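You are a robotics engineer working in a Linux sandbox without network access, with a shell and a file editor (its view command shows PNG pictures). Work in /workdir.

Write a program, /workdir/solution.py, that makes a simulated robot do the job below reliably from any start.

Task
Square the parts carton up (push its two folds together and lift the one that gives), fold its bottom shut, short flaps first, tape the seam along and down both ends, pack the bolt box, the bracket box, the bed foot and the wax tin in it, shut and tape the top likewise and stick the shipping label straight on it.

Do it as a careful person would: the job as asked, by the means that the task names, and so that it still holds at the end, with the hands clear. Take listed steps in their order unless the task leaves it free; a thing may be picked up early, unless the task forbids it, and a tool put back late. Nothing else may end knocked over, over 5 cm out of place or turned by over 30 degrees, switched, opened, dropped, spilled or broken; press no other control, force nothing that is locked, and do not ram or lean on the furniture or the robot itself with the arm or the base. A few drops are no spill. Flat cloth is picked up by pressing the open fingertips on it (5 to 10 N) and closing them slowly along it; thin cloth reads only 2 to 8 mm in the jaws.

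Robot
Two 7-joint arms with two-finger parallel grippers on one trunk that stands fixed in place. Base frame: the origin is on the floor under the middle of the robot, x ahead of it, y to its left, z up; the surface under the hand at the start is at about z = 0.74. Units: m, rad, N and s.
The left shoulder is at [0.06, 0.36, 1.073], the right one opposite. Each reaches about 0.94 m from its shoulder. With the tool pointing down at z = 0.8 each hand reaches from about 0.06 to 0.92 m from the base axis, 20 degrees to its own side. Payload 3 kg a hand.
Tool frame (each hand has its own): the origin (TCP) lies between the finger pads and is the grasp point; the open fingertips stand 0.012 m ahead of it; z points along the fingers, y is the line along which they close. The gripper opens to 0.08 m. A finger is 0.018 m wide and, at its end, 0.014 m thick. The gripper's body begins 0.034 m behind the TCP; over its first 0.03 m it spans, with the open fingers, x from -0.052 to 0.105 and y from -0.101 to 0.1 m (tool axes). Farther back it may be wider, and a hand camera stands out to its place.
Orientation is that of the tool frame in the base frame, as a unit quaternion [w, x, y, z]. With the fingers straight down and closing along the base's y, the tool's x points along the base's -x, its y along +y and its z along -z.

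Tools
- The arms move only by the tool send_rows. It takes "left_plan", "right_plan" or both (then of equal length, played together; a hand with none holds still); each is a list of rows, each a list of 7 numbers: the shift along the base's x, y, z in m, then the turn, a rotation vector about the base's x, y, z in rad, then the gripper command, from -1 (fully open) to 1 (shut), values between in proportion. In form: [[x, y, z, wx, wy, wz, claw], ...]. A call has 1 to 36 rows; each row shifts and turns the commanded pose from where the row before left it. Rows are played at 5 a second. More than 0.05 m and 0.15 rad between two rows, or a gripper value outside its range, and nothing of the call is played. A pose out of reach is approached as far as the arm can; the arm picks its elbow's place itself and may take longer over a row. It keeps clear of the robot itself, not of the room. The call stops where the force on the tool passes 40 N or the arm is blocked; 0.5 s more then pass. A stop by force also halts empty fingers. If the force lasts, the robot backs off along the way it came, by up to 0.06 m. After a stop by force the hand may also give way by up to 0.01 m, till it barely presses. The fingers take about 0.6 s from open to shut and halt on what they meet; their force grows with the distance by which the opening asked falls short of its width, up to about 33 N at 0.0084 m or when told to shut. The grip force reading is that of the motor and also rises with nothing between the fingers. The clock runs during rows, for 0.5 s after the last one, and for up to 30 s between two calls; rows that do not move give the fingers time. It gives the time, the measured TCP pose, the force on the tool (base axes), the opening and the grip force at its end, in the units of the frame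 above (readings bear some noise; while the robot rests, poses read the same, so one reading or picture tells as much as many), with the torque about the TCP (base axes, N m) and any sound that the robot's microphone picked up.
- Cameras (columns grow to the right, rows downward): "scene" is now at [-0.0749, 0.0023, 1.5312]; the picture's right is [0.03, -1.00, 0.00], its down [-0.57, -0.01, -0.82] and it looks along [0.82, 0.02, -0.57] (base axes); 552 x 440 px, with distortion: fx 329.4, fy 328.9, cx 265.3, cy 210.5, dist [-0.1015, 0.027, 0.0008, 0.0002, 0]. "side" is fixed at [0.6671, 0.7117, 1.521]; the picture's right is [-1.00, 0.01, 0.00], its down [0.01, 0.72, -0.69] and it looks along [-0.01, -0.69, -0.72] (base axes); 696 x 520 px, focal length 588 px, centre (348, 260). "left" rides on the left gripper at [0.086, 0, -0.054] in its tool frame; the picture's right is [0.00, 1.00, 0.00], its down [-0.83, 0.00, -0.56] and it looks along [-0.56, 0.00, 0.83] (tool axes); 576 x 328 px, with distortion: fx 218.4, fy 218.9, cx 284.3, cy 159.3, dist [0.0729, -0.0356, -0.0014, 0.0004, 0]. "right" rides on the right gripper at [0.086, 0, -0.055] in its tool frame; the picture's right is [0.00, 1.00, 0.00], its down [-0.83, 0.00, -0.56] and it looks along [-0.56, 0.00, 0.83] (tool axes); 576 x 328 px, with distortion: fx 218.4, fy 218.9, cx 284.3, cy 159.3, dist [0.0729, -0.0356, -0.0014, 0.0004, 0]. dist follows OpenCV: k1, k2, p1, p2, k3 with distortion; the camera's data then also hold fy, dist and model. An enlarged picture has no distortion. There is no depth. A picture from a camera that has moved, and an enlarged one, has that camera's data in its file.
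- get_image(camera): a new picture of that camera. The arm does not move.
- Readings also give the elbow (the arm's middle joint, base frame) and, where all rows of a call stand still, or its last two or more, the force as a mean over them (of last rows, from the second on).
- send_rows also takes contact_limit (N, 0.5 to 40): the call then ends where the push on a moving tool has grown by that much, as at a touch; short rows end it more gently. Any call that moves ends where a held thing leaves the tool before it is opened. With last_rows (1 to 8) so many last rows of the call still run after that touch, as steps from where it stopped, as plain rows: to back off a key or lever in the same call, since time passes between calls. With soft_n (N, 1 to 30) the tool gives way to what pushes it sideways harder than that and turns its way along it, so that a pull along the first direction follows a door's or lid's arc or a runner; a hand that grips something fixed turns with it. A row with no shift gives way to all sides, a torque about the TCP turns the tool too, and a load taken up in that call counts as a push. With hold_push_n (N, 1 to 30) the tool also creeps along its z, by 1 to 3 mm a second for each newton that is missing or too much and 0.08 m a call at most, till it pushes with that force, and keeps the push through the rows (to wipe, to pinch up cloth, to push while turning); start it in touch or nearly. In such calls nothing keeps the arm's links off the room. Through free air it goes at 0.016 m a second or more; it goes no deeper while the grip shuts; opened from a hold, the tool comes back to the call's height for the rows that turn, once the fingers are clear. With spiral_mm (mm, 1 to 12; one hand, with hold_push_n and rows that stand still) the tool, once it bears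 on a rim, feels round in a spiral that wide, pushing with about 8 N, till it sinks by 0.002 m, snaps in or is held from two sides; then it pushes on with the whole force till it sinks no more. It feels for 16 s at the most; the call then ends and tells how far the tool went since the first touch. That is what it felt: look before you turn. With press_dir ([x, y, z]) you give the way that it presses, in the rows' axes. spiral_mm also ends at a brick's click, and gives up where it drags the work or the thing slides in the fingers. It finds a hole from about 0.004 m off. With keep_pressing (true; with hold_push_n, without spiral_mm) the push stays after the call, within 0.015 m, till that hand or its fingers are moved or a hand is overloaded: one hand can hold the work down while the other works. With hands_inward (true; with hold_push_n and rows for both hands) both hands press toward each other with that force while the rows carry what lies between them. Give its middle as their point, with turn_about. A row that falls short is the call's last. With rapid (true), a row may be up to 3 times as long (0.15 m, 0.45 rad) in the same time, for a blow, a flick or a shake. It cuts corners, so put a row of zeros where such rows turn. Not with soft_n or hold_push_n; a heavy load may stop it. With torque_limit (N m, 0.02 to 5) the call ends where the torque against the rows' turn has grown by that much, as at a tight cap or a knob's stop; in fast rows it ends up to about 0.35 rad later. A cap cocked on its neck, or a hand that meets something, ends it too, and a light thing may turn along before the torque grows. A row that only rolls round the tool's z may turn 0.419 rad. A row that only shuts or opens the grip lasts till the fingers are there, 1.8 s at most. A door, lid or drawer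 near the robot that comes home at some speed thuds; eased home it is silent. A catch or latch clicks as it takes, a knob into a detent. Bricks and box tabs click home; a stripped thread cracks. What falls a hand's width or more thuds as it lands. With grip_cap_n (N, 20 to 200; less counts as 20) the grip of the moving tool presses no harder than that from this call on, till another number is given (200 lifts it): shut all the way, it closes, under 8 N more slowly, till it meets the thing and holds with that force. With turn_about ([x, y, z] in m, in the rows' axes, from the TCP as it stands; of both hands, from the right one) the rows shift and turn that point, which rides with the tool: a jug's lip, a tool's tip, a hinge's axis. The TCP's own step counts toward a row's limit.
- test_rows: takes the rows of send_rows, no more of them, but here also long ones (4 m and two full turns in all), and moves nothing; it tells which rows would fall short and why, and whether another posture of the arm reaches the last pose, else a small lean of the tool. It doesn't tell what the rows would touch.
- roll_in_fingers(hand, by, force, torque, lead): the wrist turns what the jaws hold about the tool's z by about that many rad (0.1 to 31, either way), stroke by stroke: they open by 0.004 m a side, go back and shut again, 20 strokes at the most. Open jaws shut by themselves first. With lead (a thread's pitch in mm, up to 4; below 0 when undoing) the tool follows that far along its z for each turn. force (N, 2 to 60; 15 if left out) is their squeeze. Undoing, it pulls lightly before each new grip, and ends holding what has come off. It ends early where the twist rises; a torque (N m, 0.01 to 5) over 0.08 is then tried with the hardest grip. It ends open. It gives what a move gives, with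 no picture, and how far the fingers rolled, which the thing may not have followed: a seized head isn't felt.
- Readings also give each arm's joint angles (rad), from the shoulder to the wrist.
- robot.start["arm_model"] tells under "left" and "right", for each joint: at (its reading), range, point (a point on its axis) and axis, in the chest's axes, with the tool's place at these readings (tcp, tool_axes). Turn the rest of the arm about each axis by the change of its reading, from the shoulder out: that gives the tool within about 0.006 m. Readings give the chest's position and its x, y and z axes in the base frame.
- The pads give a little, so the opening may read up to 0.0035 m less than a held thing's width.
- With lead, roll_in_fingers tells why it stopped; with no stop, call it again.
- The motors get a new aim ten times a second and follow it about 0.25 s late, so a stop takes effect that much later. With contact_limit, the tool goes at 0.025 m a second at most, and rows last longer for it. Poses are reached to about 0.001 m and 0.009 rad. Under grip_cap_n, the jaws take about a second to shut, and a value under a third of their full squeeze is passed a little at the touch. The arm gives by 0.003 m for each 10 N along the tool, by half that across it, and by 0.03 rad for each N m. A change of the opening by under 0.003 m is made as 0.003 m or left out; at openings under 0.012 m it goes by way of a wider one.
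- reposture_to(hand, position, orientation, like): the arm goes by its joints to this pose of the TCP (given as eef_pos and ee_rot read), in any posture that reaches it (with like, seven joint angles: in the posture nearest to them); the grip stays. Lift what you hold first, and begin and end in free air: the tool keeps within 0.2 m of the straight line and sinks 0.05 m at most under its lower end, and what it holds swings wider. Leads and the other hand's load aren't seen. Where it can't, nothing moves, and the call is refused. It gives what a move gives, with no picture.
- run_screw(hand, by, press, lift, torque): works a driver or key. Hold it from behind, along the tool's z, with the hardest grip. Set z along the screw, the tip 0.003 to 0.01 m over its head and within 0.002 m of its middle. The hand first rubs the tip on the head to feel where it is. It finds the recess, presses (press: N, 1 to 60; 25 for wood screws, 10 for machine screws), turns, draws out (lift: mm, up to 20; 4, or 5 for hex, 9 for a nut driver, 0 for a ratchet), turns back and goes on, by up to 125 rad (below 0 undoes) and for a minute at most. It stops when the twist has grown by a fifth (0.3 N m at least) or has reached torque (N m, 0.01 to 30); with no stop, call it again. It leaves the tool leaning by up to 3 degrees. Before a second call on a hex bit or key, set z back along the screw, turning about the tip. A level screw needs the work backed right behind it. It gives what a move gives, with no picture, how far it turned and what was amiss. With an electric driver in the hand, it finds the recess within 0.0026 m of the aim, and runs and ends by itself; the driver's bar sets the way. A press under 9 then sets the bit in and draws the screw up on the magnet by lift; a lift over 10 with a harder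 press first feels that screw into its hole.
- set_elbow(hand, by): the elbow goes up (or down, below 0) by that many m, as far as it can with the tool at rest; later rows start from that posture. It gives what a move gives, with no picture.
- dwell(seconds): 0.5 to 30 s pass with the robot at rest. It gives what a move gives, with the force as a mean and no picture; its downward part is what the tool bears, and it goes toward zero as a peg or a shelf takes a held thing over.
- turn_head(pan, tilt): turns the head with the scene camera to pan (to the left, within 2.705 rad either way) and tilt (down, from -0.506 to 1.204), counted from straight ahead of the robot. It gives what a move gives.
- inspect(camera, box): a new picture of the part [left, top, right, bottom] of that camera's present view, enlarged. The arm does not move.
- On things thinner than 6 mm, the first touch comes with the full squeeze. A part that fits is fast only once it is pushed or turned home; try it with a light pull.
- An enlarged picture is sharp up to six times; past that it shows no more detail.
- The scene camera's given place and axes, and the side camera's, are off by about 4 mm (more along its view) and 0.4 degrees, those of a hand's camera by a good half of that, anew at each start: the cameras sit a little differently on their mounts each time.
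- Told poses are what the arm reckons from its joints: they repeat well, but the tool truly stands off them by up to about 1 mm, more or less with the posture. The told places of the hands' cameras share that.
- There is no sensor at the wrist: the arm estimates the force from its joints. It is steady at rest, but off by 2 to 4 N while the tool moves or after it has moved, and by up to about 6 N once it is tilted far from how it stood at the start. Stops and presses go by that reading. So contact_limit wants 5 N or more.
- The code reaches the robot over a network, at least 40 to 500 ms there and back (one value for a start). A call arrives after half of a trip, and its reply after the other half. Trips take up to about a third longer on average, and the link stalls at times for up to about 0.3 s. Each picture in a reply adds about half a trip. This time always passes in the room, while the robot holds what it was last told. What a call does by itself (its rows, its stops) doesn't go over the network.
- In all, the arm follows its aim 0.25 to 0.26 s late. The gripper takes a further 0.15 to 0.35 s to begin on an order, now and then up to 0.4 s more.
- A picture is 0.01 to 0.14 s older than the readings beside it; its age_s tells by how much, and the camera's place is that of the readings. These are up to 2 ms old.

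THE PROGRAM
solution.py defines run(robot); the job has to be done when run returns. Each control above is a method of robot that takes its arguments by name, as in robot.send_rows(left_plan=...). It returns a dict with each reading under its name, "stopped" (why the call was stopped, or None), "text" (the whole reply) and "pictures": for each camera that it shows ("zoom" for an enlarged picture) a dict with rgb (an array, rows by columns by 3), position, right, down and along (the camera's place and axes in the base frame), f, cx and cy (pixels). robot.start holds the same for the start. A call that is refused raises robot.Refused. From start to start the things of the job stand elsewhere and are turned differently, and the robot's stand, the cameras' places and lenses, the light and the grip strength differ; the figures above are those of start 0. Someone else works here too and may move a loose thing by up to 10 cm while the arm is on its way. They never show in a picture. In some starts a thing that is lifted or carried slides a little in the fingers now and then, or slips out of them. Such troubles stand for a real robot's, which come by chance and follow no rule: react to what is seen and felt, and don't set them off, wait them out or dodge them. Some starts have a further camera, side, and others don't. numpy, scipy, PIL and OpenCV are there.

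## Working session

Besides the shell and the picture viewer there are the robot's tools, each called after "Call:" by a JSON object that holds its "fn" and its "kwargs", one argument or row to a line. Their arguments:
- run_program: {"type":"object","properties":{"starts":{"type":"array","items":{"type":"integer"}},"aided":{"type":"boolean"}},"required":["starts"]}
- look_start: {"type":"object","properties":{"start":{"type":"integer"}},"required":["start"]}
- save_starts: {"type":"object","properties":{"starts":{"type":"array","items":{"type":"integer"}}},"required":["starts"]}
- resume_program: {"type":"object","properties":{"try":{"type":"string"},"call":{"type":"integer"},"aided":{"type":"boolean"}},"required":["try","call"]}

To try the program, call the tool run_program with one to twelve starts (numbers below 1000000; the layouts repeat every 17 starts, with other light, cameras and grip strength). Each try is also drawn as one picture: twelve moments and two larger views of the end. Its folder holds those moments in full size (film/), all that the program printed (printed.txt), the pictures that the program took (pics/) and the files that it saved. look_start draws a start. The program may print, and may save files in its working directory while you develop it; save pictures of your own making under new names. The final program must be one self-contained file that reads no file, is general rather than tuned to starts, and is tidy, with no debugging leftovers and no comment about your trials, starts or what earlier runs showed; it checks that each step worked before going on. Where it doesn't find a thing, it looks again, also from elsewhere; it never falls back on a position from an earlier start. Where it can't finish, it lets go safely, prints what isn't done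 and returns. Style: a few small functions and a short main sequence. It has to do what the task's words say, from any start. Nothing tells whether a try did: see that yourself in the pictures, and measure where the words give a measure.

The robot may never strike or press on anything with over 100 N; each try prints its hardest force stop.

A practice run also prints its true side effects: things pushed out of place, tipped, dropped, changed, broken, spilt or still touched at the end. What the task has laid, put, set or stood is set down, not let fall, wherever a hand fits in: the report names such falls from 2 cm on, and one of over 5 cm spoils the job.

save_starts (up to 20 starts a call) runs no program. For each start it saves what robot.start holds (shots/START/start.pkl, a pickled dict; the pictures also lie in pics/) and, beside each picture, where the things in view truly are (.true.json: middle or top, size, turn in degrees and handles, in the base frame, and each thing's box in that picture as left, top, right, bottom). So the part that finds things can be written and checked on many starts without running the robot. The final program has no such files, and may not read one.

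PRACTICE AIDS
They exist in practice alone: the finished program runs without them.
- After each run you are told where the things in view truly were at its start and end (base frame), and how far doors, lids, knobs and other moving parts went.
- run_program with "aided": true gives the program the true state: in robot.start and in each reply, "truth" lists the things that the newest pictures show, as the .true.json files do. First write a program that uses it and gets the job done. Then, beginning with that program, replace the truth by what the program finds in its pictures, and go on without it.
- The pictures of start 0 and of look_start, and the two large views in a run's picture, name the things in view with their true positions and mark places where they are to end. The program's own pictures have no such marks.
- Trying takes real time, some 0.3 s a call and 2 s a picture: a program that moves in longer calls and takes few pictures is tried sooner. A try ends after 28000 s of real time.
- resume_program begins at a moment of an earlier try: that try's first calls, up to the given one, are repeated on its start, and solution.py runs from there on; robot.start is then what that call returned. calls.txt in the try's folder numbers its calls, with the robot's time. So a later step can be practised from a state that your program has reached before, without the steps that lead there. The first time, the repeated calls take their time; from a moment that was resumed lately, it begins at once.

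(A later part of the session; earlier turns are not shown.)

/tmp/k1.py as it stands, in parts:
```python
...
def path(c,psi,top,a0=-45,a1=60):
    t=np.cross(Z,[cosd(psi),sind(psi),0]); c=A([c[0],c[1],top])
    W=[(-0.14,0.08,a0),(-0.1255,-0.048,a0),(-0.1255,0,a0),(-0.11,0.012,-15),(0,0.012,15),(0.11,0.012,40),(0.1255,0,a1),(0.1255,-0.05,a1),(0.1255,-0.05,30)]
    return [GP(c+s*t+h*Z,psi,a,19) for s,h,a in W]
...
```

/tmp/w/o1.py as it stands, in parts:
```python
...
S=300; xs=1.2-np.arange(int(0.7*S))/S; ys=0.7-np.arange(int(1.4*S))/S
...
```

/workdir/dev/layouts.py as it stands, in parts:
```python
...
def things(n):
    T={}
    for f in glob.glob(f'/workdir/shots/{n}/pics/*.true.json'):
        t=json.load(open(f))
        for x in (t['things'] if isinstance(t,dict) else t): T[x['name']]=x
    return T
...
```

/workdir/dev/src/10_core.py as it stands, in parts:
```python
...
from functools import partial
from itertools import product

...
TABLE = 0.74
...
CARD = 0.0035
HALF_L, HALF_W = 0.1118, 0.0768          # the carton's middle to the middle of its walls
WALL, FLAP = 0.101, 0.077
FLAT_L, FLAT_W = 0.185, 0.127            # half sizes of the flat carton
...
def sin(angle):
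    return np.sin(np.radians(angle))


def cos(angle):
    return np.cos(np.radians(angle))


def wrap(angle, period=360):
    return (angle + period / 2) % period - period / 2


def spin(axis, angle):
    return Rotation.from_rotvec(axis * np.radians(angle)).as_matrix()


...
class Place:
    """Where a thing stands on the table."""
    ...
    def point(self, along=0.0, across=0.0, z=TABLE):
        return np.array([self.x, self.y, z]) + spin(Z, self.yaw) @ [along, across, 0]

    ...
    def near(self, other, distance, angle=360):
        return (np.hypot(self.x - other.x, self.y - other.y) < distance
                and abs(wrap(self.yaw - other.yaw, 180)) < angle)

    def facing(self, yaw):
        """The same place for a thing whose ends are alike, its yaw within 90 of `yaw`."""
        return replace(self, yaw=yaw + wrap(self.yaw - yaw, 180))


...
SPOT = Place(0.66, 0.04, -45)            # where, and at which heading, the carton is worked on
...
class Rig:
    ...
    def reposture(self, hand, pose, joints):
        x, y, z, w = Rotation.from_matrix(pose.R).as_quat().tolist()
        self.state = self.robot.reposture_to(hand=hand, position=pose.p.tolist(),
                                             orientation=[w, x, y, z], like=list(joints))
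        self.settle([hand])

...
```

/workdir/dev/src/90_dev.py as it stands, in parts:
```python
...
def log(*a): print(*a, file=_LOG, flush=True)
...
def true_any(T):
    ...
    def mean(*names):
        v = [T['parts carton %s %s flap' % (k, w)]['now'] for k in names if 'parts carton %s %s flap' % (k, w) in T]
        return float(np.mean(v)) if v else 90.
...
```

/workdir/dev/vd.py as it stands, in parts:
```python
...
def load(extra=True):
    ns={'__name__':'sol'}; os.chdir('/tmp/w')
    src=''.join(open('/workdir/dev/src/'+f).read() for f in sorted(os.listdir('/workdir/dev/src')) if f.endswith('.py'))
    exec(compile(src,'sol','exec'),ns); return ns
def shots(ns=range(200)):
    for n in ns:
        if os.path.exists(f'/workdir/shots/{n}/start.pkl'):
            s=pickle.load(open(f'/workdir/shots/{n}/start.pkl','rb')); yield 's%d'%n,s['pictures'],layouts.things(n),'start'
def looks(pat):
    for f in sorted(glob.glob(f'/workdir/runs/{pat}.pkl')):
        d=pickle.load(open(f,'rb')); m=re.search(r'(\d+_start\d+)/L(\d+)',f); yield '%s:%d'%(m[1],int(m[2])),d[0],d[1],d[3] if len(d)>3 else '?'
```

```bash
cd /workdir/dev && cat > src/15_things.py <<'E'


# ---------------------------------------------------------------- the things of the job

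Part = namedtuple("Part", "length width height along across round base", defaults=[0, 0, False, 0])
# A thing takes up its `parts`. It is known by its `face`, which shows its `colours`, and by a `telltale` colour close by.
Thing = namedtuple("Thing", "name parts face colours telltale")


def plain(name, part, *colours):
    return Thing(name, [part], [part], colours, colours[0])


BOLT_BOX = plain("bolt box", Part(0.085, 0.048, 0.032), "blue", "white")
BRACKET_BOX = plain("bracket box", Part(0.075, 0.052, 0.034), "green", "white")
BED_FOOT = plain("bed foot", Part(0.052, 0.052, 0.036, round=True), "brown")
WAX_TIN = Thing("wax tin", [Part(0.053, 0.053, 0.025, round=True)],
                [Part(0.047, 0.047, 0.025, round=True, base=0.025)], ["red"], "red")
ITEMS = BOLT_BOX, BRACKET_BOX, BED_FOOT, WAX_TIN

HANDLE = Part(0.13, 0.022, 0.045, -0.088, -0.018, base=0.013)
GUN = Thing("red tape gun", [HANDLE, Part(0.106, 0.106, 0.058, 0.035, 0.009, True), Part(0.09, 0.04, 0.058, 0.11, -0.04)],
            [Part(0.074, 0.074, 0.056, 0.035, 0.009, True, 0.056), HANDLE], ["red"], "orange")
LABEL = Part(0.07, 0.105, 0.075, base=0.075)
FEEDER = Thing("shipping label", [Part(0.12, 0.118, 0.075, 0, 0.03), LABEL._replace(base=0)], [LABEL], ["white"], "grey")


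def corners(part):
    """A part's corners, in the frame of its thing and with heights over the table."""
    outline = [(cos(a), sin(a)) for a in range(0, 360, 20)] if part.round else product((-1, 1), repeat=2)
    return np.array([(part.along + u * part.length / 2, part.across + v * part.width / 2, z)
                     for u, v in outline for z in (part.base, part.height)])


def carton_solids(carton):
    """The carton as convex sets of corners."""
    if isinstance(carton, Lying):
        shear, height = 0.075 * cos(carton.opening), 0.15 * sin(carton.opening) + 2 * CARD
        return [np.array([(u * 0.111 + lean, v * FLAT_W, z) for u, v in product((-1, 1), repeat=2)
                          for lean, z in ((shear, 0), (-shear, height))])]
    rim, length, width = carton.rim - TABLE, HALF_L + CARD / 2, HALF_W + CARD / 2
    solids = [corners(Part(2 * length, 2 * width, rim))]
    for side in 1, -1:
        solids.append([(u * HALF_L, side * (width - reach * sin(carton.long_flaps)), rim + reach * cos(carton.long_flaps))
                       for u, reach in product((-1, 1), (0, FLAP))])
        solids.append([(side * (length - reach * sin(carton.short_flaps)), v * (HALF_W - CARD),
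                        rim - CARD + reach * cos(carton.short_flaps)) for v, reach in product((-1, 1), (0, FLAP))])
    return [np.array(solid) for solid in solids]
E
cat > src/20_vision.py <<'E'


# ---------------------------------------------------------------- seeing

GRID_STEP = 0.005
GRID = np.stack(np.meshgrid(np.arange(0.45, 1.02, GRID_STEP), np.arange(-0.7, 0.7, GRID_STEP), [TABLE], indexing="ij"), -1)[:, :, 0]


def ramp(value, none, full):
    return np.clip((value - none) / (full - none), 0, 1)


def colour_shares(redder, bluer, lighter):
    """How much each pixel is of each colour, given the logarithms of how it differs from the table."""
    warm = ramp(redder, 0.12, 0.22)
    shares = {"red": ramp(redder, 0.42, 0.62) * ramp(bluer, -0.3, -0.2),
              "orange": warm * ramp(bluer, -0.36, -0.46),
              "white": ramp(lighter, -0.05, 0.2) * ramp(bluer, 0.02, 0.1) * ramp(redder, 0.35, 0.25),
              "blue": ramp(bluer - redder, 0.1, 0.25),
              "green": ramp(redder, -0.05, -0.14) * ramp(bluer, 0.05, -0.05),
              "grey": ramp(redder, 0.04, 0.09) * ramp(redder, 0.26, 0.2) * ramp(bluer, -0.14, -0.06) * ramp(lighter, -0.1, -0.3)}
    shares["table"] = np.clip(1 - warm - sum(shares.values()), 0, 1)
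    shares["brown"] = np.clip(warm - shares["red"] - shares["white"], 0, 1)
    return shares


class View:
    """A picture from a hand's camera, without its distortion and sorted into colours."""

    def __init__(self, picture):
        self.position = np.array(picture["position"])
        lens = np.array([[picture["f"], 0, picture["cx"]], [0, picture["fy"], picture["cy"]], [0, 0, 1]])
        self.matrix = lens @ [picture["right"], picture["down"], picture["along"]]
        rgb = cv2.undistort(picture["rgb"], lens, np.array(picture["dist"], float))
        red, green, blue = cv2.split(np.log(cv2.GaussianBlur(rgb.astype(np.float32), (0, 0), 0.6) + 8))
        self.colour = np.dstack([red - green, blue - green, green])

        rows, columns = np.indices(green.shape)
        rays = np.dstack([columns, rows, np.ones_like(rows)]) @ np.linalg.inv(self.matrix).T
        self.ground = (self.position + rays * (TABLE - self.position[2]) / np.minimum(rays[..., 2:], -1e-3))[..., :2]
        fingers = (rows > picture["cy"] + 0.27 * picture["f"]) & (np.abs(columns - picture["cx"]) > 0.3 * picture["f"])
        usable = ~fingers & (rgb.max(axis=2) > 0) & (np.abs(self.ground - [0.85, 0]) < [0.45, 0.8]).all(axis=2)

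        samples = self.colour[usable & (np.abs(self.ground - [0.76, 0]) < [0.2, 0.5]).all(axis=2)]
        greenest = np.abs(samples[:, 0] - np.percentile(samples[:, 0], 12)) < 0.06
        self.colour -= np.median(samples[greenest], axis=0)
        self.shares = colour_shares(*cv2.split(self.colour))

        bare = usable & (self.shares["table"] > 0.9) & (self.colour[..., 2] > -0.6)
        self.outline = cv2.convexHull(cv2.findNonZero(cv2.erode(bare.astype(np.uint8), np.ones((7, 7)))))[:, 0]
        self.known = usable * cv2.fillConvexPoly(np.zeros_like(green), self.outline, 1)

    def project(self, points):
        image = (points - self.position) @ self.matrix.T
        return image[..., :2] / np.maximum(image[..., 2:], 0.01)

    def sample(self, image, points):
        return cv2.remap(image, np.atleast_3d(self.project(points).T).T.astype(np.float32), None, cv2.INTER_LINEAR)

    def silhouette(self, place, solids):
        mask, turn, origin = np.zeros_like(self.known), spin(Z, place.yaw).T, place.point()
        for solid in solids:
            hull = cv2.convexHull((16 * self.project(origin + solid @ turn)).astype(np.int32))
            cv2.fillConvexPoly(mask, hull, 1, shift=4)
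        return mask

    def evidence(self, colours, known):
        """For a thing of these colours: 1 where they show, -1 on the bare table, a little against on other things."""
        own = np.minimum(sum(self.shares[name] for name in colours), 1)
        return known * (1.3 * own - 0.7 * self.shares["table"] - 0.3)


def climb(score, start, steps, rounds=4):
    """Changes the fields named in `steps`, by ever smaller steps, while the score rises."""
    best, top = start, score(start)
    for scale in 0.5 ** np.arange(rounds):
        before = -np.inf
        while top > before:
            before = top
            for (field, step), sign in product(steps.items(), (scale, -scale)):
                trial = replace(best, **{field: getattr(best, field) + sign * step})
                if (value := score(trial)) > top:
                    best, top = trial, value
    return top, best


def disc_mean(image, radius):
    reach = round(radius / GRID_STEP)
    disc = cv2.getStructuringElement(cv2.MORPH_ELLIPSE, (2 * reach + 1,) * 2).astype(np.float32)
    return cv2.filter2D(image, -1, disc / disc.sum(), borderType=cv2.BORDER_CONSTANT)


class Scene:
    """Finds things by fitting their silhouettes to the colours in some views."""

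    def __init__(self, pictures):
        self.views = [View(picture) for picture in pictures]

    def inside_table(self, points):
        outline = cv2.convexHull(np.float32([view.ground[row, column] for view in self.views for column, row in view.outline]))
        return np.array([cv2.pointPolygonTest(outline, point[:2], True) for point in points])

    def carton(self, shapes, near=None):
        """The carton, in the one of these shapes that fits best."""
        evidence = [view.evidence(["brown"], view.known) for view in self.views]

        def score(carton):
            solids = carton_solids(carton)
            return sum(np.vdot(view.silhouette(carton, solids), image) for view, image in zip(self.views, evidence))

        starts = [near] if near else []
        if not near:
            brown = sum(view.sample(image, GRID) for view, image in zip(self.views, evidence))
            x, y, _ = GRID.reshape(-1, 3)[disc_mean(brown, 0.12).argmax()]
            starts = [Place(x, y, yaw) for yaw in (0, 45, 90, 135)]
        fits = [max((climb(score, replace(shape, x=start.x, y=start.y, yaw=start.yaw), dict(x=0.02, y=0.02, yaw=12), 2)
                     for start in starts), key=itemgetter(0))[1] for shape in shapes]
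        bends = {Lying: dict(opening=8), Carton: dict(long_flaps=16, short_flaps=16)}
        top, best = max((climb(score, fit, dict(x=0.006, y=0.006, yaw=3, **bends[type(fit)])) for fit in fits), key=itemgetter(0))
        area = sum(np.vdot(view.silhouette(best, carton_solids(best)), view.known) for view in self.views)
        self.quality = top / max(area, 1)
        return best.facing(90 if isinstance(best, Lying) else SPOT.yaw) if top > 0.6 * area > 2000 else None

    def thing(self, thing, others, near=None):
        """Where the thing stands. `others` are the (place, solids) of what it is not to be mixed up with."""
        face, solids, peaks = thing.face[0], [corners(part) for part in thing.face], []
        points, radius = GRID + 0.9 * face.height * Z, face.width / 2
        for view in self.views:
            hidden = sum((view.silhouette(*other) for other in others), np.zeros_like(view.known))
            known = view.known * (cv2.dilate(hidden, np.ones((5, 5))) == 0)
            own, telltale, table = (view.sample(image, points) for image in
                                    (view.evidence(thing.colours, known), known * view.shares[thing.telltale], view.shares["table"]))
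            fit = (np.maximum(disc_mean(own, 0.8 * radius), 0) * np.minimum(disc_mean(telltale, 1.8 * radius), 0.1)
                   * np.minimum(disc_mean(table, 3 * radius), 0.4))
            peaks.append((fit.max(), GRID.reshape(-1, 3)[fit.argmax()], view, known))
        _, peak, view, known = max(peaks, key=itemgetter(0))
        evidence = view.evidence(thing.colours, known)

        def score(place):
            return np.vdot(view.silhouette(place, solids), evidence)

        turns = len(solids) > 1 or not face.round
        starts = [near] if near else [Place(*Place(*peak[:2], yaw).point(-face.along, -face.across)[:2], yaw)
                                      for yaw in (range(-180, 180, 15) if turns else [0])]
        top, best = climb(score, max(starts, key=score), dict(x=0.006, y=0.006, yaw=6 * turns))
        self.quality = top / max(view.silhouette(best, solids).sum(), 1)
        return best if self.quality > 0.4 else None
E
sed -i 's/^from itertools import product/from itertools import product\nfrom operator import itemgetter/' src/10_core.py
cat > /tmp/w/v1.py <<'E'
import sys,time; sys.path.insert(0,'/workdir/dev'); import vd; globals().update(vd.load())
from collections import defaultdict
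E_=defaultdict(list); bad=[]; tm=defaultdict(float)
def others_of(T,but):
    o=[(Place(*T[t.name]['centre'][:2],T[t.name]['yaw']),[corners(p) for p in t.parts]) for t in (GUN,FEEDER) if t.name in T and t is not but and T[t.name]['centre'][2]<0.83]
    if 'parts carton' in T: c=true_any(T); o.append((c,carton_solids(c)))
    return o
src=vd.shots() if sys.argv[1]=='shots' else vd.looks(sys.argv[1])
for i,(name,P,T,step) in enumerate(src):
    if len(sys.argv)>2 and i%int(sys.argv[2]): continue
    cams=[c for c in('left','right') if c in P]; hover=len(cams)==1 or P['left']['position'][2]<1.0
    if hover and len(cams)==2: continue
    t=time.time(); S=Scene([P[c] for c in cams]); tm['scene']+=time.time()-t
    c=true_any(T) if 'parts carton' in T else None
    for th in (*ITEMS,GUN,FEEDER):
        if th.name not in T: continue
        x=T[th.name]; tp=Place(*x['centre'][:2],x['yaw'])
        if x['tilt']>10 or x['centre'][2]>0.83 or (th in ITEMS and isinstance(c,Carton) and tp.near(c,0.08)): continue
        if hover and np.linalg.norm(P[cams[0]]['position']-x['centre'])>0.175: continue
        t=time.time(); f=S.thing(th,others_of(T,th),Place(tp.x+0.004,tp.y-0.003,tp.yaw+3) if hover else None); tm[th.name]+=time.time()-t
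        k=th.name+('*' if hover else '')
        if f is None: bad.append('%s %s none q%.2f'%(name,k,S.quality)); continue
        e=[1e3*(f.x-tp.x),1e3*(f.y-tp.y),0 if th in(BED_FOOT,WAX_TIN) else wrap(f.yaw-tp.yaw,360 if th is GUN else 180),S.quality]
        if np.hypot(*e[:2])>8 or abs(e[2])>5: bad.append('%s %s %s'%(name,k,np.round(e,1)))
        else: E_[k].append(e)
np.set_printoptions(precision=1)
for k,v in sorted(E_.items()): v=np.array(v); print('%-16s %3d mean'%(k,len(v)),v[:,:3].mean(0),'sd',v[:,:3].std(0),'max',abs(v[:,:3]).max(0),'q %.2f %.2f'%(v[:,3].min(),np.median(v[:,3])))
print(len(bad),'bad:',*bad[:25],sep='\n  '); print({k:round(v,1) for k,v in tm.items()})
E
python3 /tmp/w/v1.py '047*/L*' 2>&1 | tail -42
```

```text
bed foot          91 mean [ 0.2 -0.5  0. ] sd [3.8 1.5 0. ] max [6.5 6.3 0. ] q 0.42 0.56
bed foot*          6 mean [ 0.  -0.1  0. ] sd [1.7 1.6 0. ] max [2.5 3.  0. ] q 0.54 0.59
bolt box          93 mean [ 0.5  0.3 -0.4] sd [2.6 1.  1.1] max [5.  2.5 3. ] q 0.51 0.82
bolt box*          2 mean [-0.1  0.8  0. ] sd [0.4 0.8 0. ] max [0.5 1.5 0. ] q 0.65 0.78
bracket box       99 mean [ 0.3 -0.2  0.2] sd [2.2 2.6 1. ] max [4.3 5.5 2.2] q 0.62 0.76
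bracket box*       5 mean [ 0.2 -0.6 -0.3] sd [1.5 1.1 0.4] max [3.2 1.5 0.8] q 0.50 0.79
red tape gun     130 mean [2.4 1.5 0.2] sd [1.8 1.  1.2] max [6.5 5.2 2.8] q 0.72 0.80
red tape gun*      6 mean [1.  1.4 0.2] sd [1.8 1.8 0.4] max [3.3 3.8 0.8] q 0.80 0.84
shipping label    93 mean [-0.  -1.3 -0.3] sd [1.4 0.7 0.5] max [7.2 2.2 2.2] q 0.85 0.95
shipping label*    3 mean [-1.7  1.2 -0.2] sd [2.  2.  0.9] max [3.5 3.  1.5] q 0.60 0.79
wax tin          131 mean [ 0.  -0.4  0. ] sd [2.2 2.4 0. ] max [4.2 3.8 0. ] q 0.80 0.92
wax tin*           5 mean [1.8 0.  0. ] sd [2.3 1.1 0. ] max [4.  1.5 0. ] q 0.57 0.94
103
  bad:
  047_start1:23 bolt box* [-11.    8.2   5.2   0.9]
  047_start1:26 bracket box* none q0.37
  047_start1:35 shipping label none q0.29
  047_start10:3 bolt box none q0.28
  047_start10:3 bed foot [15.  12.   0.   0.5]
  047_start10:4 bed foot [15.  12.   0.   0.5]
  047_start10:9 bed foot [ -57.7 -422.2    0.     0.8]
  047_start10:10 bed foot [ -57.  -420.     0.     0.8]
  047_start10:11 bolt box none q0.29
  047_start10:14 bolt box none q0.28
  047_start10:18 bolt box none q0.29
  047_start10:19 bolt box none q0.30
  047_start10:21 bolt box none q0.29
  047_start10:31 wax tin* none q0.00
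  047_start10:33 wax tin* none q0.00
  047_start10:41 wax tin [-25. 159.   0.   1.]
  047_start10:41 shipping label [3.5 7.3 3.8 0.8]
  047_start14:1 shipping label [ 6.  13.   1.5  0.8]
  047_start14:3 bracket box [-4.2  2.  -8.   0.7]
  047_start14:3 shipping label [ 3.  13.   3.   0.8]
  047_start14:4 bracket box [-4.2  2.  -8.   0.7]
  047_start14:4 shipping label [ 2.5 13.   0.   0.8]
  047_start14:6 shipping label [ 3.3 13.   3.   0.8]
  047_start14:27 bolt box* none q0.02
  047_start14:33 shipping label* none q0.00
{'scene': 13.3, 'bolt box': 2.8, 'bracket box': 2.9, 'bed foot': 3.0, 'wax tin': 3.2, 'red tape gun': 4.3, 'shipping label': 4.5}
```

```bash
cd /workdir/dev; wc -l src/*; cat mk; cat t0.py; cat src/10_core.py
```

```text
  260 src/10_core.py
   48 src/15_things.py
  147 src/20_vision.py
  185 src/30_carton.py
   89 src/40_tape.py
  149 src/50_pack.py
   54 src/60_label.py
  217 src/70_job.py
  124 src/90_dev.py
 1273 total
#!/bin/bash
cd /workdir/dev; cat src/[1-8]*.py src/90_dev.py "$@" > ../solution.py; python3 -m py_compile ../solution.py

"""Squares up, tapes, packs, shuts and labels the parts carton.

Lengths are in metres and angles in degrees. Places on a thing are given
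"along" and "across" it, heights in the base frame.
"""
from collections import namedtuple
from contextlib import suppress
from dataclasses import dataclass, replace
from functools import partial
from itertools import product
from operator import itemgetter

import cv2
import numpy as np
from scipy.spatial.transform import Rotation

SIDE = {"left": 1, "right": -1}
BOTH = tuple(SIDE)
TABLE = 0.74
OPEN, SHUT = 0.08, 0.0
TIP = (0, 0, 0.012)                      # the fingertips, in the tool frame
X, Y, Z = np.eye(3)

CARD = 0.0035
HALF_L, HALF_W = 0.1118, 0.0768          # the carton's middle to the middle of its walls
WALL, FLAP = 0.101, 0.077
FLAT_L, FLAT_W = 0.185, 0.127            # half sizes of the flat carton
UPSIDE_DOWN = TABLE + WALL + FLAP        # height of the upper creases, standing on open flaps
UPRIGHT = TABLE + WALL + CARD            # the same, standing on the shut bottom
SPREAD = -65                             # how far the long flaps stay spread for packing
CREASE_TIME = 2.0                        # seconds for which a crease is held bent


class Snag(Exception):
    """A move did not go as planned; the step may be tried again."""


class Failed(Exception):
    """The job cannot be carried on."""


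# ---------------------------------------------------------------- geometry

Pose = namedtuple("Pose", "p R gap", defaults=[None])


def sin(angle):
    return np.sin(np.radians(angle))


def cos(angle):
    return np.cos(np.radians(angle))


def wrap(angle, period=360):
    return (angle + period / 2) % period - period / 2


def spin(axis, angle):
    return Rotation.from_rotvec(axis * np.radians(angle)).as_matrix()


def tool(yaw=0, pitch=0, roll=0):
    """The fingers' orientation: down at zero, closing along y, the camera toward the robot."""
    return spin(Z, yaw) @ spin(Y, pitch) @ spin(X, roll) @ np.diag([-1.0, 1, -1])


def at(point, R, local=TIP, gap=None):
    """The pose that brings the tool's own point `local` to `point`."""
    return Pose(np.asarray(point, float) - R @ local, R, gap)


def shifted(pose, shift, gap=None):
    return Pose(pose.p + shift, pose.R, pose.gap if gap is None else gap)


@dataclass
class Place:
    """Where a thing stands on the table."""
    x: float
    y: float
    yaw: float = 0.0

    def point(self, along=0.0, across=0.0, z=TABLE):
        return np.array([self.x, self.y, z]) + spin(Z, self.yaw) @ [along, across, 0]

    def toward(self, goal, share):
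        return Place(*(a + (b - a) * share for a, b in
                       ((self.x, goal.x), (self.y, goal.y), (self.yaw, goal.yaw))))

    def near(self, other, distance, angle=360):
        return (np.hypot(self.x - other.x, self.y - other.y) < distance
                and abs(wrap(self.yaw - other.yaw, 180)) < angle)

    def facing(self, yaw):
        """The same place for a thing whose ends are alike, its yaw within 90 of `yaw`."""
        return replace(self, yaw=yaw + wrap(self.yaw - yaw, 180))


def carried(pose, start, goal):
    """The pose that goes along with a thing that is moved from `start` to `goal`."""
    turn = spin(Z, goal.yaw - start.yaw)
    return Pose(goal.point() + turn @ (pose.p - start.point()), turn @ pose.R, pose.gap)


@dataclass
class Lying(Place):
    """The carton on its side. Its short walls lie flat at 0 and stand square at 90."""
    opening: float = 0.0

    def flat(self):
        """Where its middle would be if it fell flat."""
        return Place(*self.point(-HALF_W * (1 - cos(self.opening)))[:2], self.yaw)


@dataclass
class Carton(Place):
    """The standing carton. Its upper flaps stand up at 0 and lie shut at 90."""
    rim: float = UPRIGHT
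    long_flaps: float = 0.0
    short_flaps: float = 0.0
    skew: float = 0.0


SPOT = Place(0.66, 0.04, -45)            # where, and at which heading, the carton is worked on


# ---------------------------------------------------------------- the arms

SHOULDER = {hand: np.array([0.06, side * 0.36, 1.073]) for hand, side in SIDE.items()}
HOME = {hand: Pose(np.array([0.58, SPOT.y + side * 0.27, 1.10]), tool(), OPEN)
        for hand, side in SIDE.items()}
HOME_JOINTS = {"left": [0.05, -0.07, 0.05, 2.1, 0, 1.13, 0.1],
               "right": [0.12, -0.06, 0.13, 2.06, 0, 1.14, 0.24]}


def wrist_yaw(hand, R):
    """The tool's yaw, counted within the range through which that wrist can turn."""
    _, _, z, w = Rotation.from_matrix(R @ tool()).as_quat()
    middle = -65 * SIDE[hand]
    return middle + wrap(np.degrees(2 * np.arctan2(z, w)) - middle)


def wrist(hand, pose):
    """Where the wrist's centre comes to lie."""
    joint = pose.p - 0.207 * pose.R[:, 2]
    toward = pose.R[:, :2] @ pose.R[:, :2].T @ (SHOULDER[hand] - joint)
    return joint + 0.088 * toward / np.linalg.norm(toward)


def reach_left(hand, pose):
    return 0.715 - np.linalg.norm(wrist(hand, pose) - SHOULDER[hand])


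class Rig:
    """The two arms, moved through absolute poses."""

    def __init__(self, robot):
        self.robot = robot
        self.state = robot.start
        self.aim = {hand: self.pose(hand)._replace(gap=OPEN) for hand in SIDE}

    def pose(self, hand):
        w, x, y, z = self.state[hand + "_ee_rot"]
        return Pose(np.array(self.state[hand + "_eef_pos"]),
                    Rotation.from_quat([x, y, z, w]).as_matrix())

    def gap(self, hand):
        return self.state[hand + "_finger_gap"]

    def settle(self, hands):
        """Takes the measured poses as the commanded ones."""
        for hand in hands:
            self.aim[hand] = self.pose(hand)._replace(gap=self.aim[hand].gap)

    def move(self, speed=0.048, turn=0.14, rows=1, **paths):
        """Takes the named hands through their poses together, at `speed` m and `turn` rad a row."""
        paths = {hand: [path] if isinstance(path, Pose) else path for hand, path in paths.items()}
        plans = {hand: [] for hand in paths}
        for k in range(max(map(len, paths.values()))):
            steps = {}
            for hand, path in paths.items():
                last, goal = self.aim[hand], path[min(k, len(path) - 1)]
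                steps[hand] = np.r_[goal.p - last.p, Rotation.from_matrix(goal.R @ last.R.T).as_rotvec()]
                self.aim[hand] = goal._replace(gap=last.gap if goal.gap is None else goal.gap)
            count = int(np.ceil(max(max(np.linalg.norm(s[:3]) / speed, np.linalg.norm(s[3:]) / turn, rows)
                                    for s in steps.values()) - 1e-6))
            for hand, step in steps.items():
                plans[hand] += [[*(step / count).tolist(), float(1 - 2 * self.aim[hand].gap / OPEN)]] * count
        for k in range(0, max(map(len, plans.values())), 36):
            self.state = self.robot.send_rows(**{hand + "_plan": plan[k:k + 36] for hand, plan in plans.items()})
            if self.state["stopped"]:
                self.settle(paths)
                raise Snag(self.state["stopped"])
        if any(np.linalg.norm(self.pose(hand).p - self.aim[hand].p) > 0.025 for hand in paths):
            self.settle(paths)
            raise Snag("a hand fell short of its aim")

    def both(self, path, **pace):
        """Moves both hands through path(side), the side being 1 for the left and -1 for the right."""
        self.move(left=path(1), right=path(-1), **pace)

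    def grip(self, hand, gap):
        self.move(rows=4, **{hand: self.aim[hand]._replace(gap=gap)})

    def travel(self, clear=1.0, **goals):
        """Goes up to the height `clear`, over, turning the way that the wrist allows, and down."""
        paths = {}
        for hand, goal in goals.items():
            start = self.aim[hand]
            yaws = wrist_yaw(hand, start.R), wrist_yaw(hand, goal.R)
            upright = spin(Z, -yaws[0]) @ start.R
            lean = Rotation.from_matrix(spin(Z, -yaws[1]) @ goal.R @ upright.T).as_rotvec()
            ends = [np.r_[p[:2], max(p[2], clear)] for p in (start.p, goal.p)]
            over = [Pose(ends[0] + (ends[1] - ends[0]) * share,
                         spin(Z, np.interp(share, (0, 1), yaws))
                         @ Rotation.from_rotvec(lean * share).as_matrix() @ upright,
                         goal.gap if share else None) for share in np.linspace(0, 1, 5)]
            paths[hand] = [shifted(pose, min(reach_left(hand, pose) - spare, 0) * X)
                           for pose, spare in zip(over, (0.025, 0.045, 0.045, 0.045, 0.025))] + [goal]
        self.move(**paths)

    def reposture(self, hand, pose, joints):
        x, y, z, w = Rotation.from_matrix(pose.R).as_quat().tolist()
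        self.state = self.robot.reposture_to(hand=hand, position=pose.p.tolist(),
                                             orientation=[w, x, y, z], like=list(joints))
        self.settle([hand])

    def lower_elbow(self, hand, height):
        excess = self.state[hand + "_elbow"][2] - height
        if excess > 0.01:
            self.state = self.robot.set_elbow(hand=hand, by=-float(excess))

    def home(self, hands=BOTH):
        """Brings empty hands to where their cameras overlook the table, the arms unwound."""
        self.travel(**{hand: HOME[hand] for hand in hands})
        for hand in hands:
            if np.abs(np.subtract(self.state[hand + "_joint angles"], HOME_JOINTS[hand])).max() > 0.7:
                self.reposture(hand, HOME[hand], HOME_JOINTS[hand])

    def back_off(self):
        """Lets go and lifts both hands clear of whatever they are at."""
        for hand in SIDE:
            with suppress(Snag):
                self.grip(hand, min(self.gap(hand) + 0.02, OPEN))
                self.move(speed=0.02, **{hand: shifted(self.aim[hand], 0.08 * Z - 0.02 * self.aim[hand].R[:, 2])})

    def pictures(self, cameras):
        return [self.robot.get_image(camera=camera)["pictures"][camera] for camera in cameras]

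    def press(self, hand, pose, give):
        """Lowers the hand from `pose` till the arm gives by `give`; returns how far it went on."""
        depth = give
        for _ in range(4):
            self.move(speed=0.008, **{hand: shifted(pose, -depth * Z)})
            missing = give - (self.pose(hand).p - self.aim[hand].p)[2]
            if abs(missing) < 0.0015 or depth > give + 0.012:
                break
            depth += missing
        return depth
```

```bash
cd /workdir/dev; cat src/15_things.py src/20_vision.py
```

```text
# ---------------------------------------------------------------- the things of the job

Part = namedtuple("Part", "length width height along across round base", defaults=[0, 0, False, 0])
# A thing takes up its `parts`. It is known by its `face`, which shows its `colours`, and by a `telltale` colour close by.
Thing = namedtuple("Thing", "name parts face colours telltale")


def plain(name, part, *colours):
    return Thing(name, [part], [part], colours, colours[0])


BOLT_BOX = plain("bolt box", Part(0.085, 0.048, 0.032), "blue", "white")
BRACKET_BOX = plain("bracket box", Part(0.075, 0.052, 0.034), "green", "white")
BED_FOOT = plain("bed foot", Part(0.052, 0.052, 0.036, round=True), "brown")
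WAX_TIN = Thing("wax tin", [Part(0.053, 0.053, 0.025, round=True)],
                [Part(0.047, 0.047, 0.025, round=True, base=0.025)], ["red"], "red")
ITEMS = BOLT_BOX, BRACKET_BOX, BED_FOOT, WAX_TIN

HANDLE = Part(0.13, 0.022, 0.045, -0.088, -0.018, base=0.013)
GUN = Thing("red tape gun", [HANDLE, Part(0.106, 0.106, 0.058, 0.035, 0.009, True), Part(0.09, 0.04, 0.058, 0.11, -0.04)],
            [Part(0.074, 0.074, 0.056, 0.035, 0.009, True, 0.056), HANDLE], ["red"], "orange")
LABEL = Part(0.07, 0.105, 0.075, base=0.075)
FEEDER = Thing("shipping label", [Part(0.12, 0.118, 0.075, 0, 0.03), LABEL._replace(base=0)], [LABEL], ["white"], "grey")


def corners(part):
    """A part's corners, in the frame of its thing and with heights over the table."""
    outline = [(cos(a), sin(a)) for a in range(0, 360, 20)] if part.round else product((-1, 1), repeat=2)
    return np.array([(part.along + u * part.length / 2, part.across + v * part.width / 2, z)
                     for u, v in outline for z in (part.base, part.height)])


def carton_solids(carton):
    """The carton as convex sets of corners."""
    if isinstance(carton, Lying):
        shear, height = 0.075 * cos(carton.opening), 0.15 * sin(carton.opening) + 2 * CARD
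        return [np.array([(u * 0.111 + lean, v * FLAT_W, z) for u, v in product((-1, 1), repeat=2)
                          for lean, z in ((shear, 0), (-shear, height))])]
    rim, length, width = carton.rim - TABLE, HALF_L + CARD / 2, HALF_W + CARD / 2
    solids = [corners(Part(2 * length, 2 * width, rim))]
    for side in 1, -1:
        solids.append([(u * HALF_L, side * (width - reach * sin(carton.long_flaps)), rim + reach * cos(carton.long_flaps))
                       for u, reach in product((-1, 1), (0, FLAP))])
        solids.append([(side * (length - reach * sin(carton.short_flaps)), v * (HALF_W - CARD),
                        rim - CARD + reach * cos(carton.short_flaps)) for v, reach in product((-1, 1), (0, FLAP))])
    return [np.array(solid) for solid in solids]


# ---------------------------------------------------------------- seeing

GRID_STEP = 0.005
GRID = np.stack(np.meshgrid(np.arange(0.45, 1.02, GRID_STEP), np.arange(-0.7, 0.7, GRID_STEP), [TABLE], indexing="ij"), -1)[:, :, 0]


def ramp(value, none, full):
    return np.clip((value - none) / (full - none), 0, 1)


def colour_shares(redder, bluer, lighter):
    """How much each pixel is of each colour, given the logarithms of how it differs from the table."""
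    warm = ramp(redder, 0.12, 0.22)
    shares = {"red": ramp(redder, 0.42, 0.62) * ramp(bluer, -0.3, -0.2),
              "orange": warm * ramp(bluer, -0.36, -0.46),
              "white": ramp(lighter, -0.05, 0.2) * ramp(bluer, 0.02, 0.1) * ramp(redder, 0.35, 0.25),
              "blue": ramp(bluer - redder, 0.1, 0.25),
              "green": ramp(redder, -0.05, -0.14) * ramp(bluer, 0.05, -0.05),
              "grey": ramp(redder, 0.04, 0.09) * ramp(redder, 0.26, 0.2) * ramp(bluer, -0.14, -0.06) * ramp(lighter, -0.1, -0.3)}
    shares["table"] = np.clip(1 - warm - sum(shares.values()), 0, 1)
    shares["brown"] = np.clip(warm - shares["red"] - shares["white"], 0, 1)
    return shares


class View:
    """A picture from a hand's camera, without its distortion and sorted into colours."""

    def __init__(self, picture):
        self.position = np.array(picture["position"])
        lens = np.array([[picture["f"], 0, picture["cx"]], [0, picture["fy"], picture["cy"]], [0, 0, 1]])
        self.matrix = lens @ [picture["right"], picture["down"], picture["along"]]
        rgb = cv2.undistort(picture["rgb"], lens, np.array(picture["dist"], float))
        red, green, blue = cv2.split(np.log(cv2.GaussianBlur(rgb.astype(np.float32), (0, 0), 0.6) + 8))
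        self.colour = np.dstack([red - green, blue - green, green])

        rows, columns = np.indices(green.shape)
        rays = np.dstack([columns, rows, np.ones_like(rows)]) @ np.linalg.inv(self.matrix).T
        self.ground = (self.position + rays * (TABLE - self.position[2]) / np.minimum(rays[..., 2:], -1e-3))[..., :2]
        fingers = (rows > picture["cy"] + 0.27 * picture["f"]) & (np.abs(columns - picture["cx"]) > 0.3 * picture["f"])
        usable = ~fingers & (rgb.max(axis=2) > 0) & (np.abs(self.ground - [0.85, 0]) < [0.45, 0.8]).all(axis=2)

        samples = self.colour[usable & (np.abs(self.ground - [0.76, 0]) < [0.2, 0.5]).all(axis=2)]
        greenest = np.abs(samples[:, 0] - np.percentile(samples[:, 0], 12)) < 0.06
        self.colour -= np.median(samples[greenest], axis=0)
        self.shares = colour_shares(*cv2.split(self.colour))

        bare = usable & (self.shares["table"] > 0.9) & (self.colour[..., 2] > -0.6)
        self.outline = cv2.convexHull(cv2.findNonZero(cv2.erode(bare.astype(np.uint8), np.ones((7, 7)))))[:, 0]
        self.known = usable * cv2.fillConvexPoly(np.zeros_like(green), self.outline, 1)

    def project(self, points):
        image = (points - self.position) @ self.matrix.T
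        return image[..., :2] / np.maximum(image[..., 2:], 0.01)

    def sample(self, image, points):
        return cv2.remap(image, np.atleast_3d(self.project(points).T).T.astype(np.float32), None, cv2.INTER_LINEAR)

    def silhouette(self, place, solids):
        mask, turn, origin = np.zeros_like(self.known), spin(Z, place.yaw).T, place.point()
        for solid in solids:
            hull = cv2.convexHull((16 * self.project(origin + solid @ turn)).astype(np.int32))
            cv2.fillConvexPoly(mask, hull, 1, shift=4)
        return mask

    def evidence(self, colours, known):
        """For a thing of these colours: 1 where they show, -1 on the bare table, a little against on other things."""
        own = np.minimum(sum(self.shares[name] for name in colours), 1)
        return known * (1.3 * own - 0.7 * self.shares["table"] - 0.3)


def climb(score, start, steps, rounds=4):
    """Changes the fields named in `steps`, by ever smaller steps, while the score rises."""
    best, top = start, score(start)
    for scale in 0.5 ** np.arange(rounds):
        before = -np.inf
        while top > before:
            before = top
            for (field, step), sign in product(steps.items(), (scale, -scale)):
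                trial = replace(best, **{field: getattr(best, field) + sign * step})
                if (value := score(trial)) > top:
                    best, top = trial, value
    return top, best


def disc_mean(image, radius):
    reach = round(radius / GRID_STEP)
    disc = cv2.getStructuringElement(cv2.MORPH_ELLIPSE, (2 * reach + 1,) * 2).astype(np.float32)
    return cv2.filter2D(image, -1, disc / disc.sum(), borderType=cv2.BORDER_CONSTANT)


class Scene:
    """Finds things by fitting their silhouettes to the colours in some views."""

    def __init__(self, pictures):
        self.views = [View(picture) for picture in pictures]

    def inside_table(self, points):
        outline = cv2.convexHull(np.float32([view.ground[row, column] for view in self.views for column, row in view.outline]))
        return np.array([cv2.pointPolygonTest(outline, point[:2], True) for point in points])

    def carton(self, shapes, near=None):
        """The carton, in the one of these shapes that fits best."""
        evidence = [view.evidence(["brown"], view.known) for view in self.views]

        def score(carton):
            solids = carton_solids(carton)
            return sum(np.vdot(view.silhouette(carton, solids), image) for view, image in zip(self.views, evidence))

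        starts = [near] if near else []
        if not near:
            brown = sum(view.sample(image, GRID) for view, image in zip(self.views, evidence))
            x, y, _ = GRID.reshape(-1, 3)[disc_mean(brown, 0.12).argmax()]
            starts = [Place(x, y, yaw) for yaw in (0, 45, 90, 135)]
        fits = [max((climb(score, replace(shape, x=start.x, y=start.y, yaw=start.yaw), dict(x=0.02, y=0.02, yaw=12), 2)
                     for start in starts), key=itemgetter(0))[1] for shape in shapes]
        bends = {Lying: dict(opening=8), Carton: dict(long_flaps=16, short_flaps=16)}
        top, best = max((climb(score, fit, dict(x=0.006, y=0.006, yaw=3, **bends[type(fit)])) for fit in fits), key=itemgetter(0))
        area = sum(np.vdot(view.silhouette(best, carton_solids(best)), view.known) for view in self.views)
        self.quality = top / max(area, 1)
        return best.facing(90 if isinstance(best, Lying) else SPOT.yaw) if top > 0.6 * area > 2000 else None

    def thing(self, thing, others, near=None):
        """Where the thing stands. `others` are the (place, solids) of what it is not to be mixed up with."""
        face, solids, peaks = thing.face[0], [corners(part) for part in thing.face], []
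        points, radius = GRID + 0.9 * face.height * Z, face.width / 2
        for view in self.views:
            hidden = sum((view.silhouette(*other) for other in others), np.zeros_like(view.known))
            known = view.known * (cv2.dilate(hidden, np.ones((5, 5))) == 0)
            own, telltale, table = (view.sample(image, points) for image in
                                    (view.evidence(thing.colours, known), known * view.shares[thing.telltale], view.shares["table"]))
            fit = (np.maximum(disc_mean(own, 0.8 * radius), 0) * np.minimum(disc_mean(telltale, 1.8 * radius), 0.1)
                   * np.minimum(disc_mean(table, 3 * radius), 0.4))
            peaks.append((fit.max(), GRID.reshape(-1, 3)[fit.argmax()], view, known))
        _, peak, view, known = max(peaks, key=itemgetter(0))
        evidence = view.evidence(thing.colours, known)

        def score(place):
            return np.vdot(view.silhouette(place, solids), evidence)

        turns = len(solids) > 1 or not face.round
        starts = [near] if near else [Place(*Place(*peak[:2], yaw).point(-face.along, -face.across)[:2], yaw)
                                      for yaw in (range(-180, 180, 15) if turns else [0])]
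        top, best = climb(score, max(starts, key=score), dict(x=0.006, y=0.006, yaw=6 * turns))
        self.quality = top / max(view.silhouette(best, solids).sum(), 1)
        return best if self.quality > 0.4 else None
```

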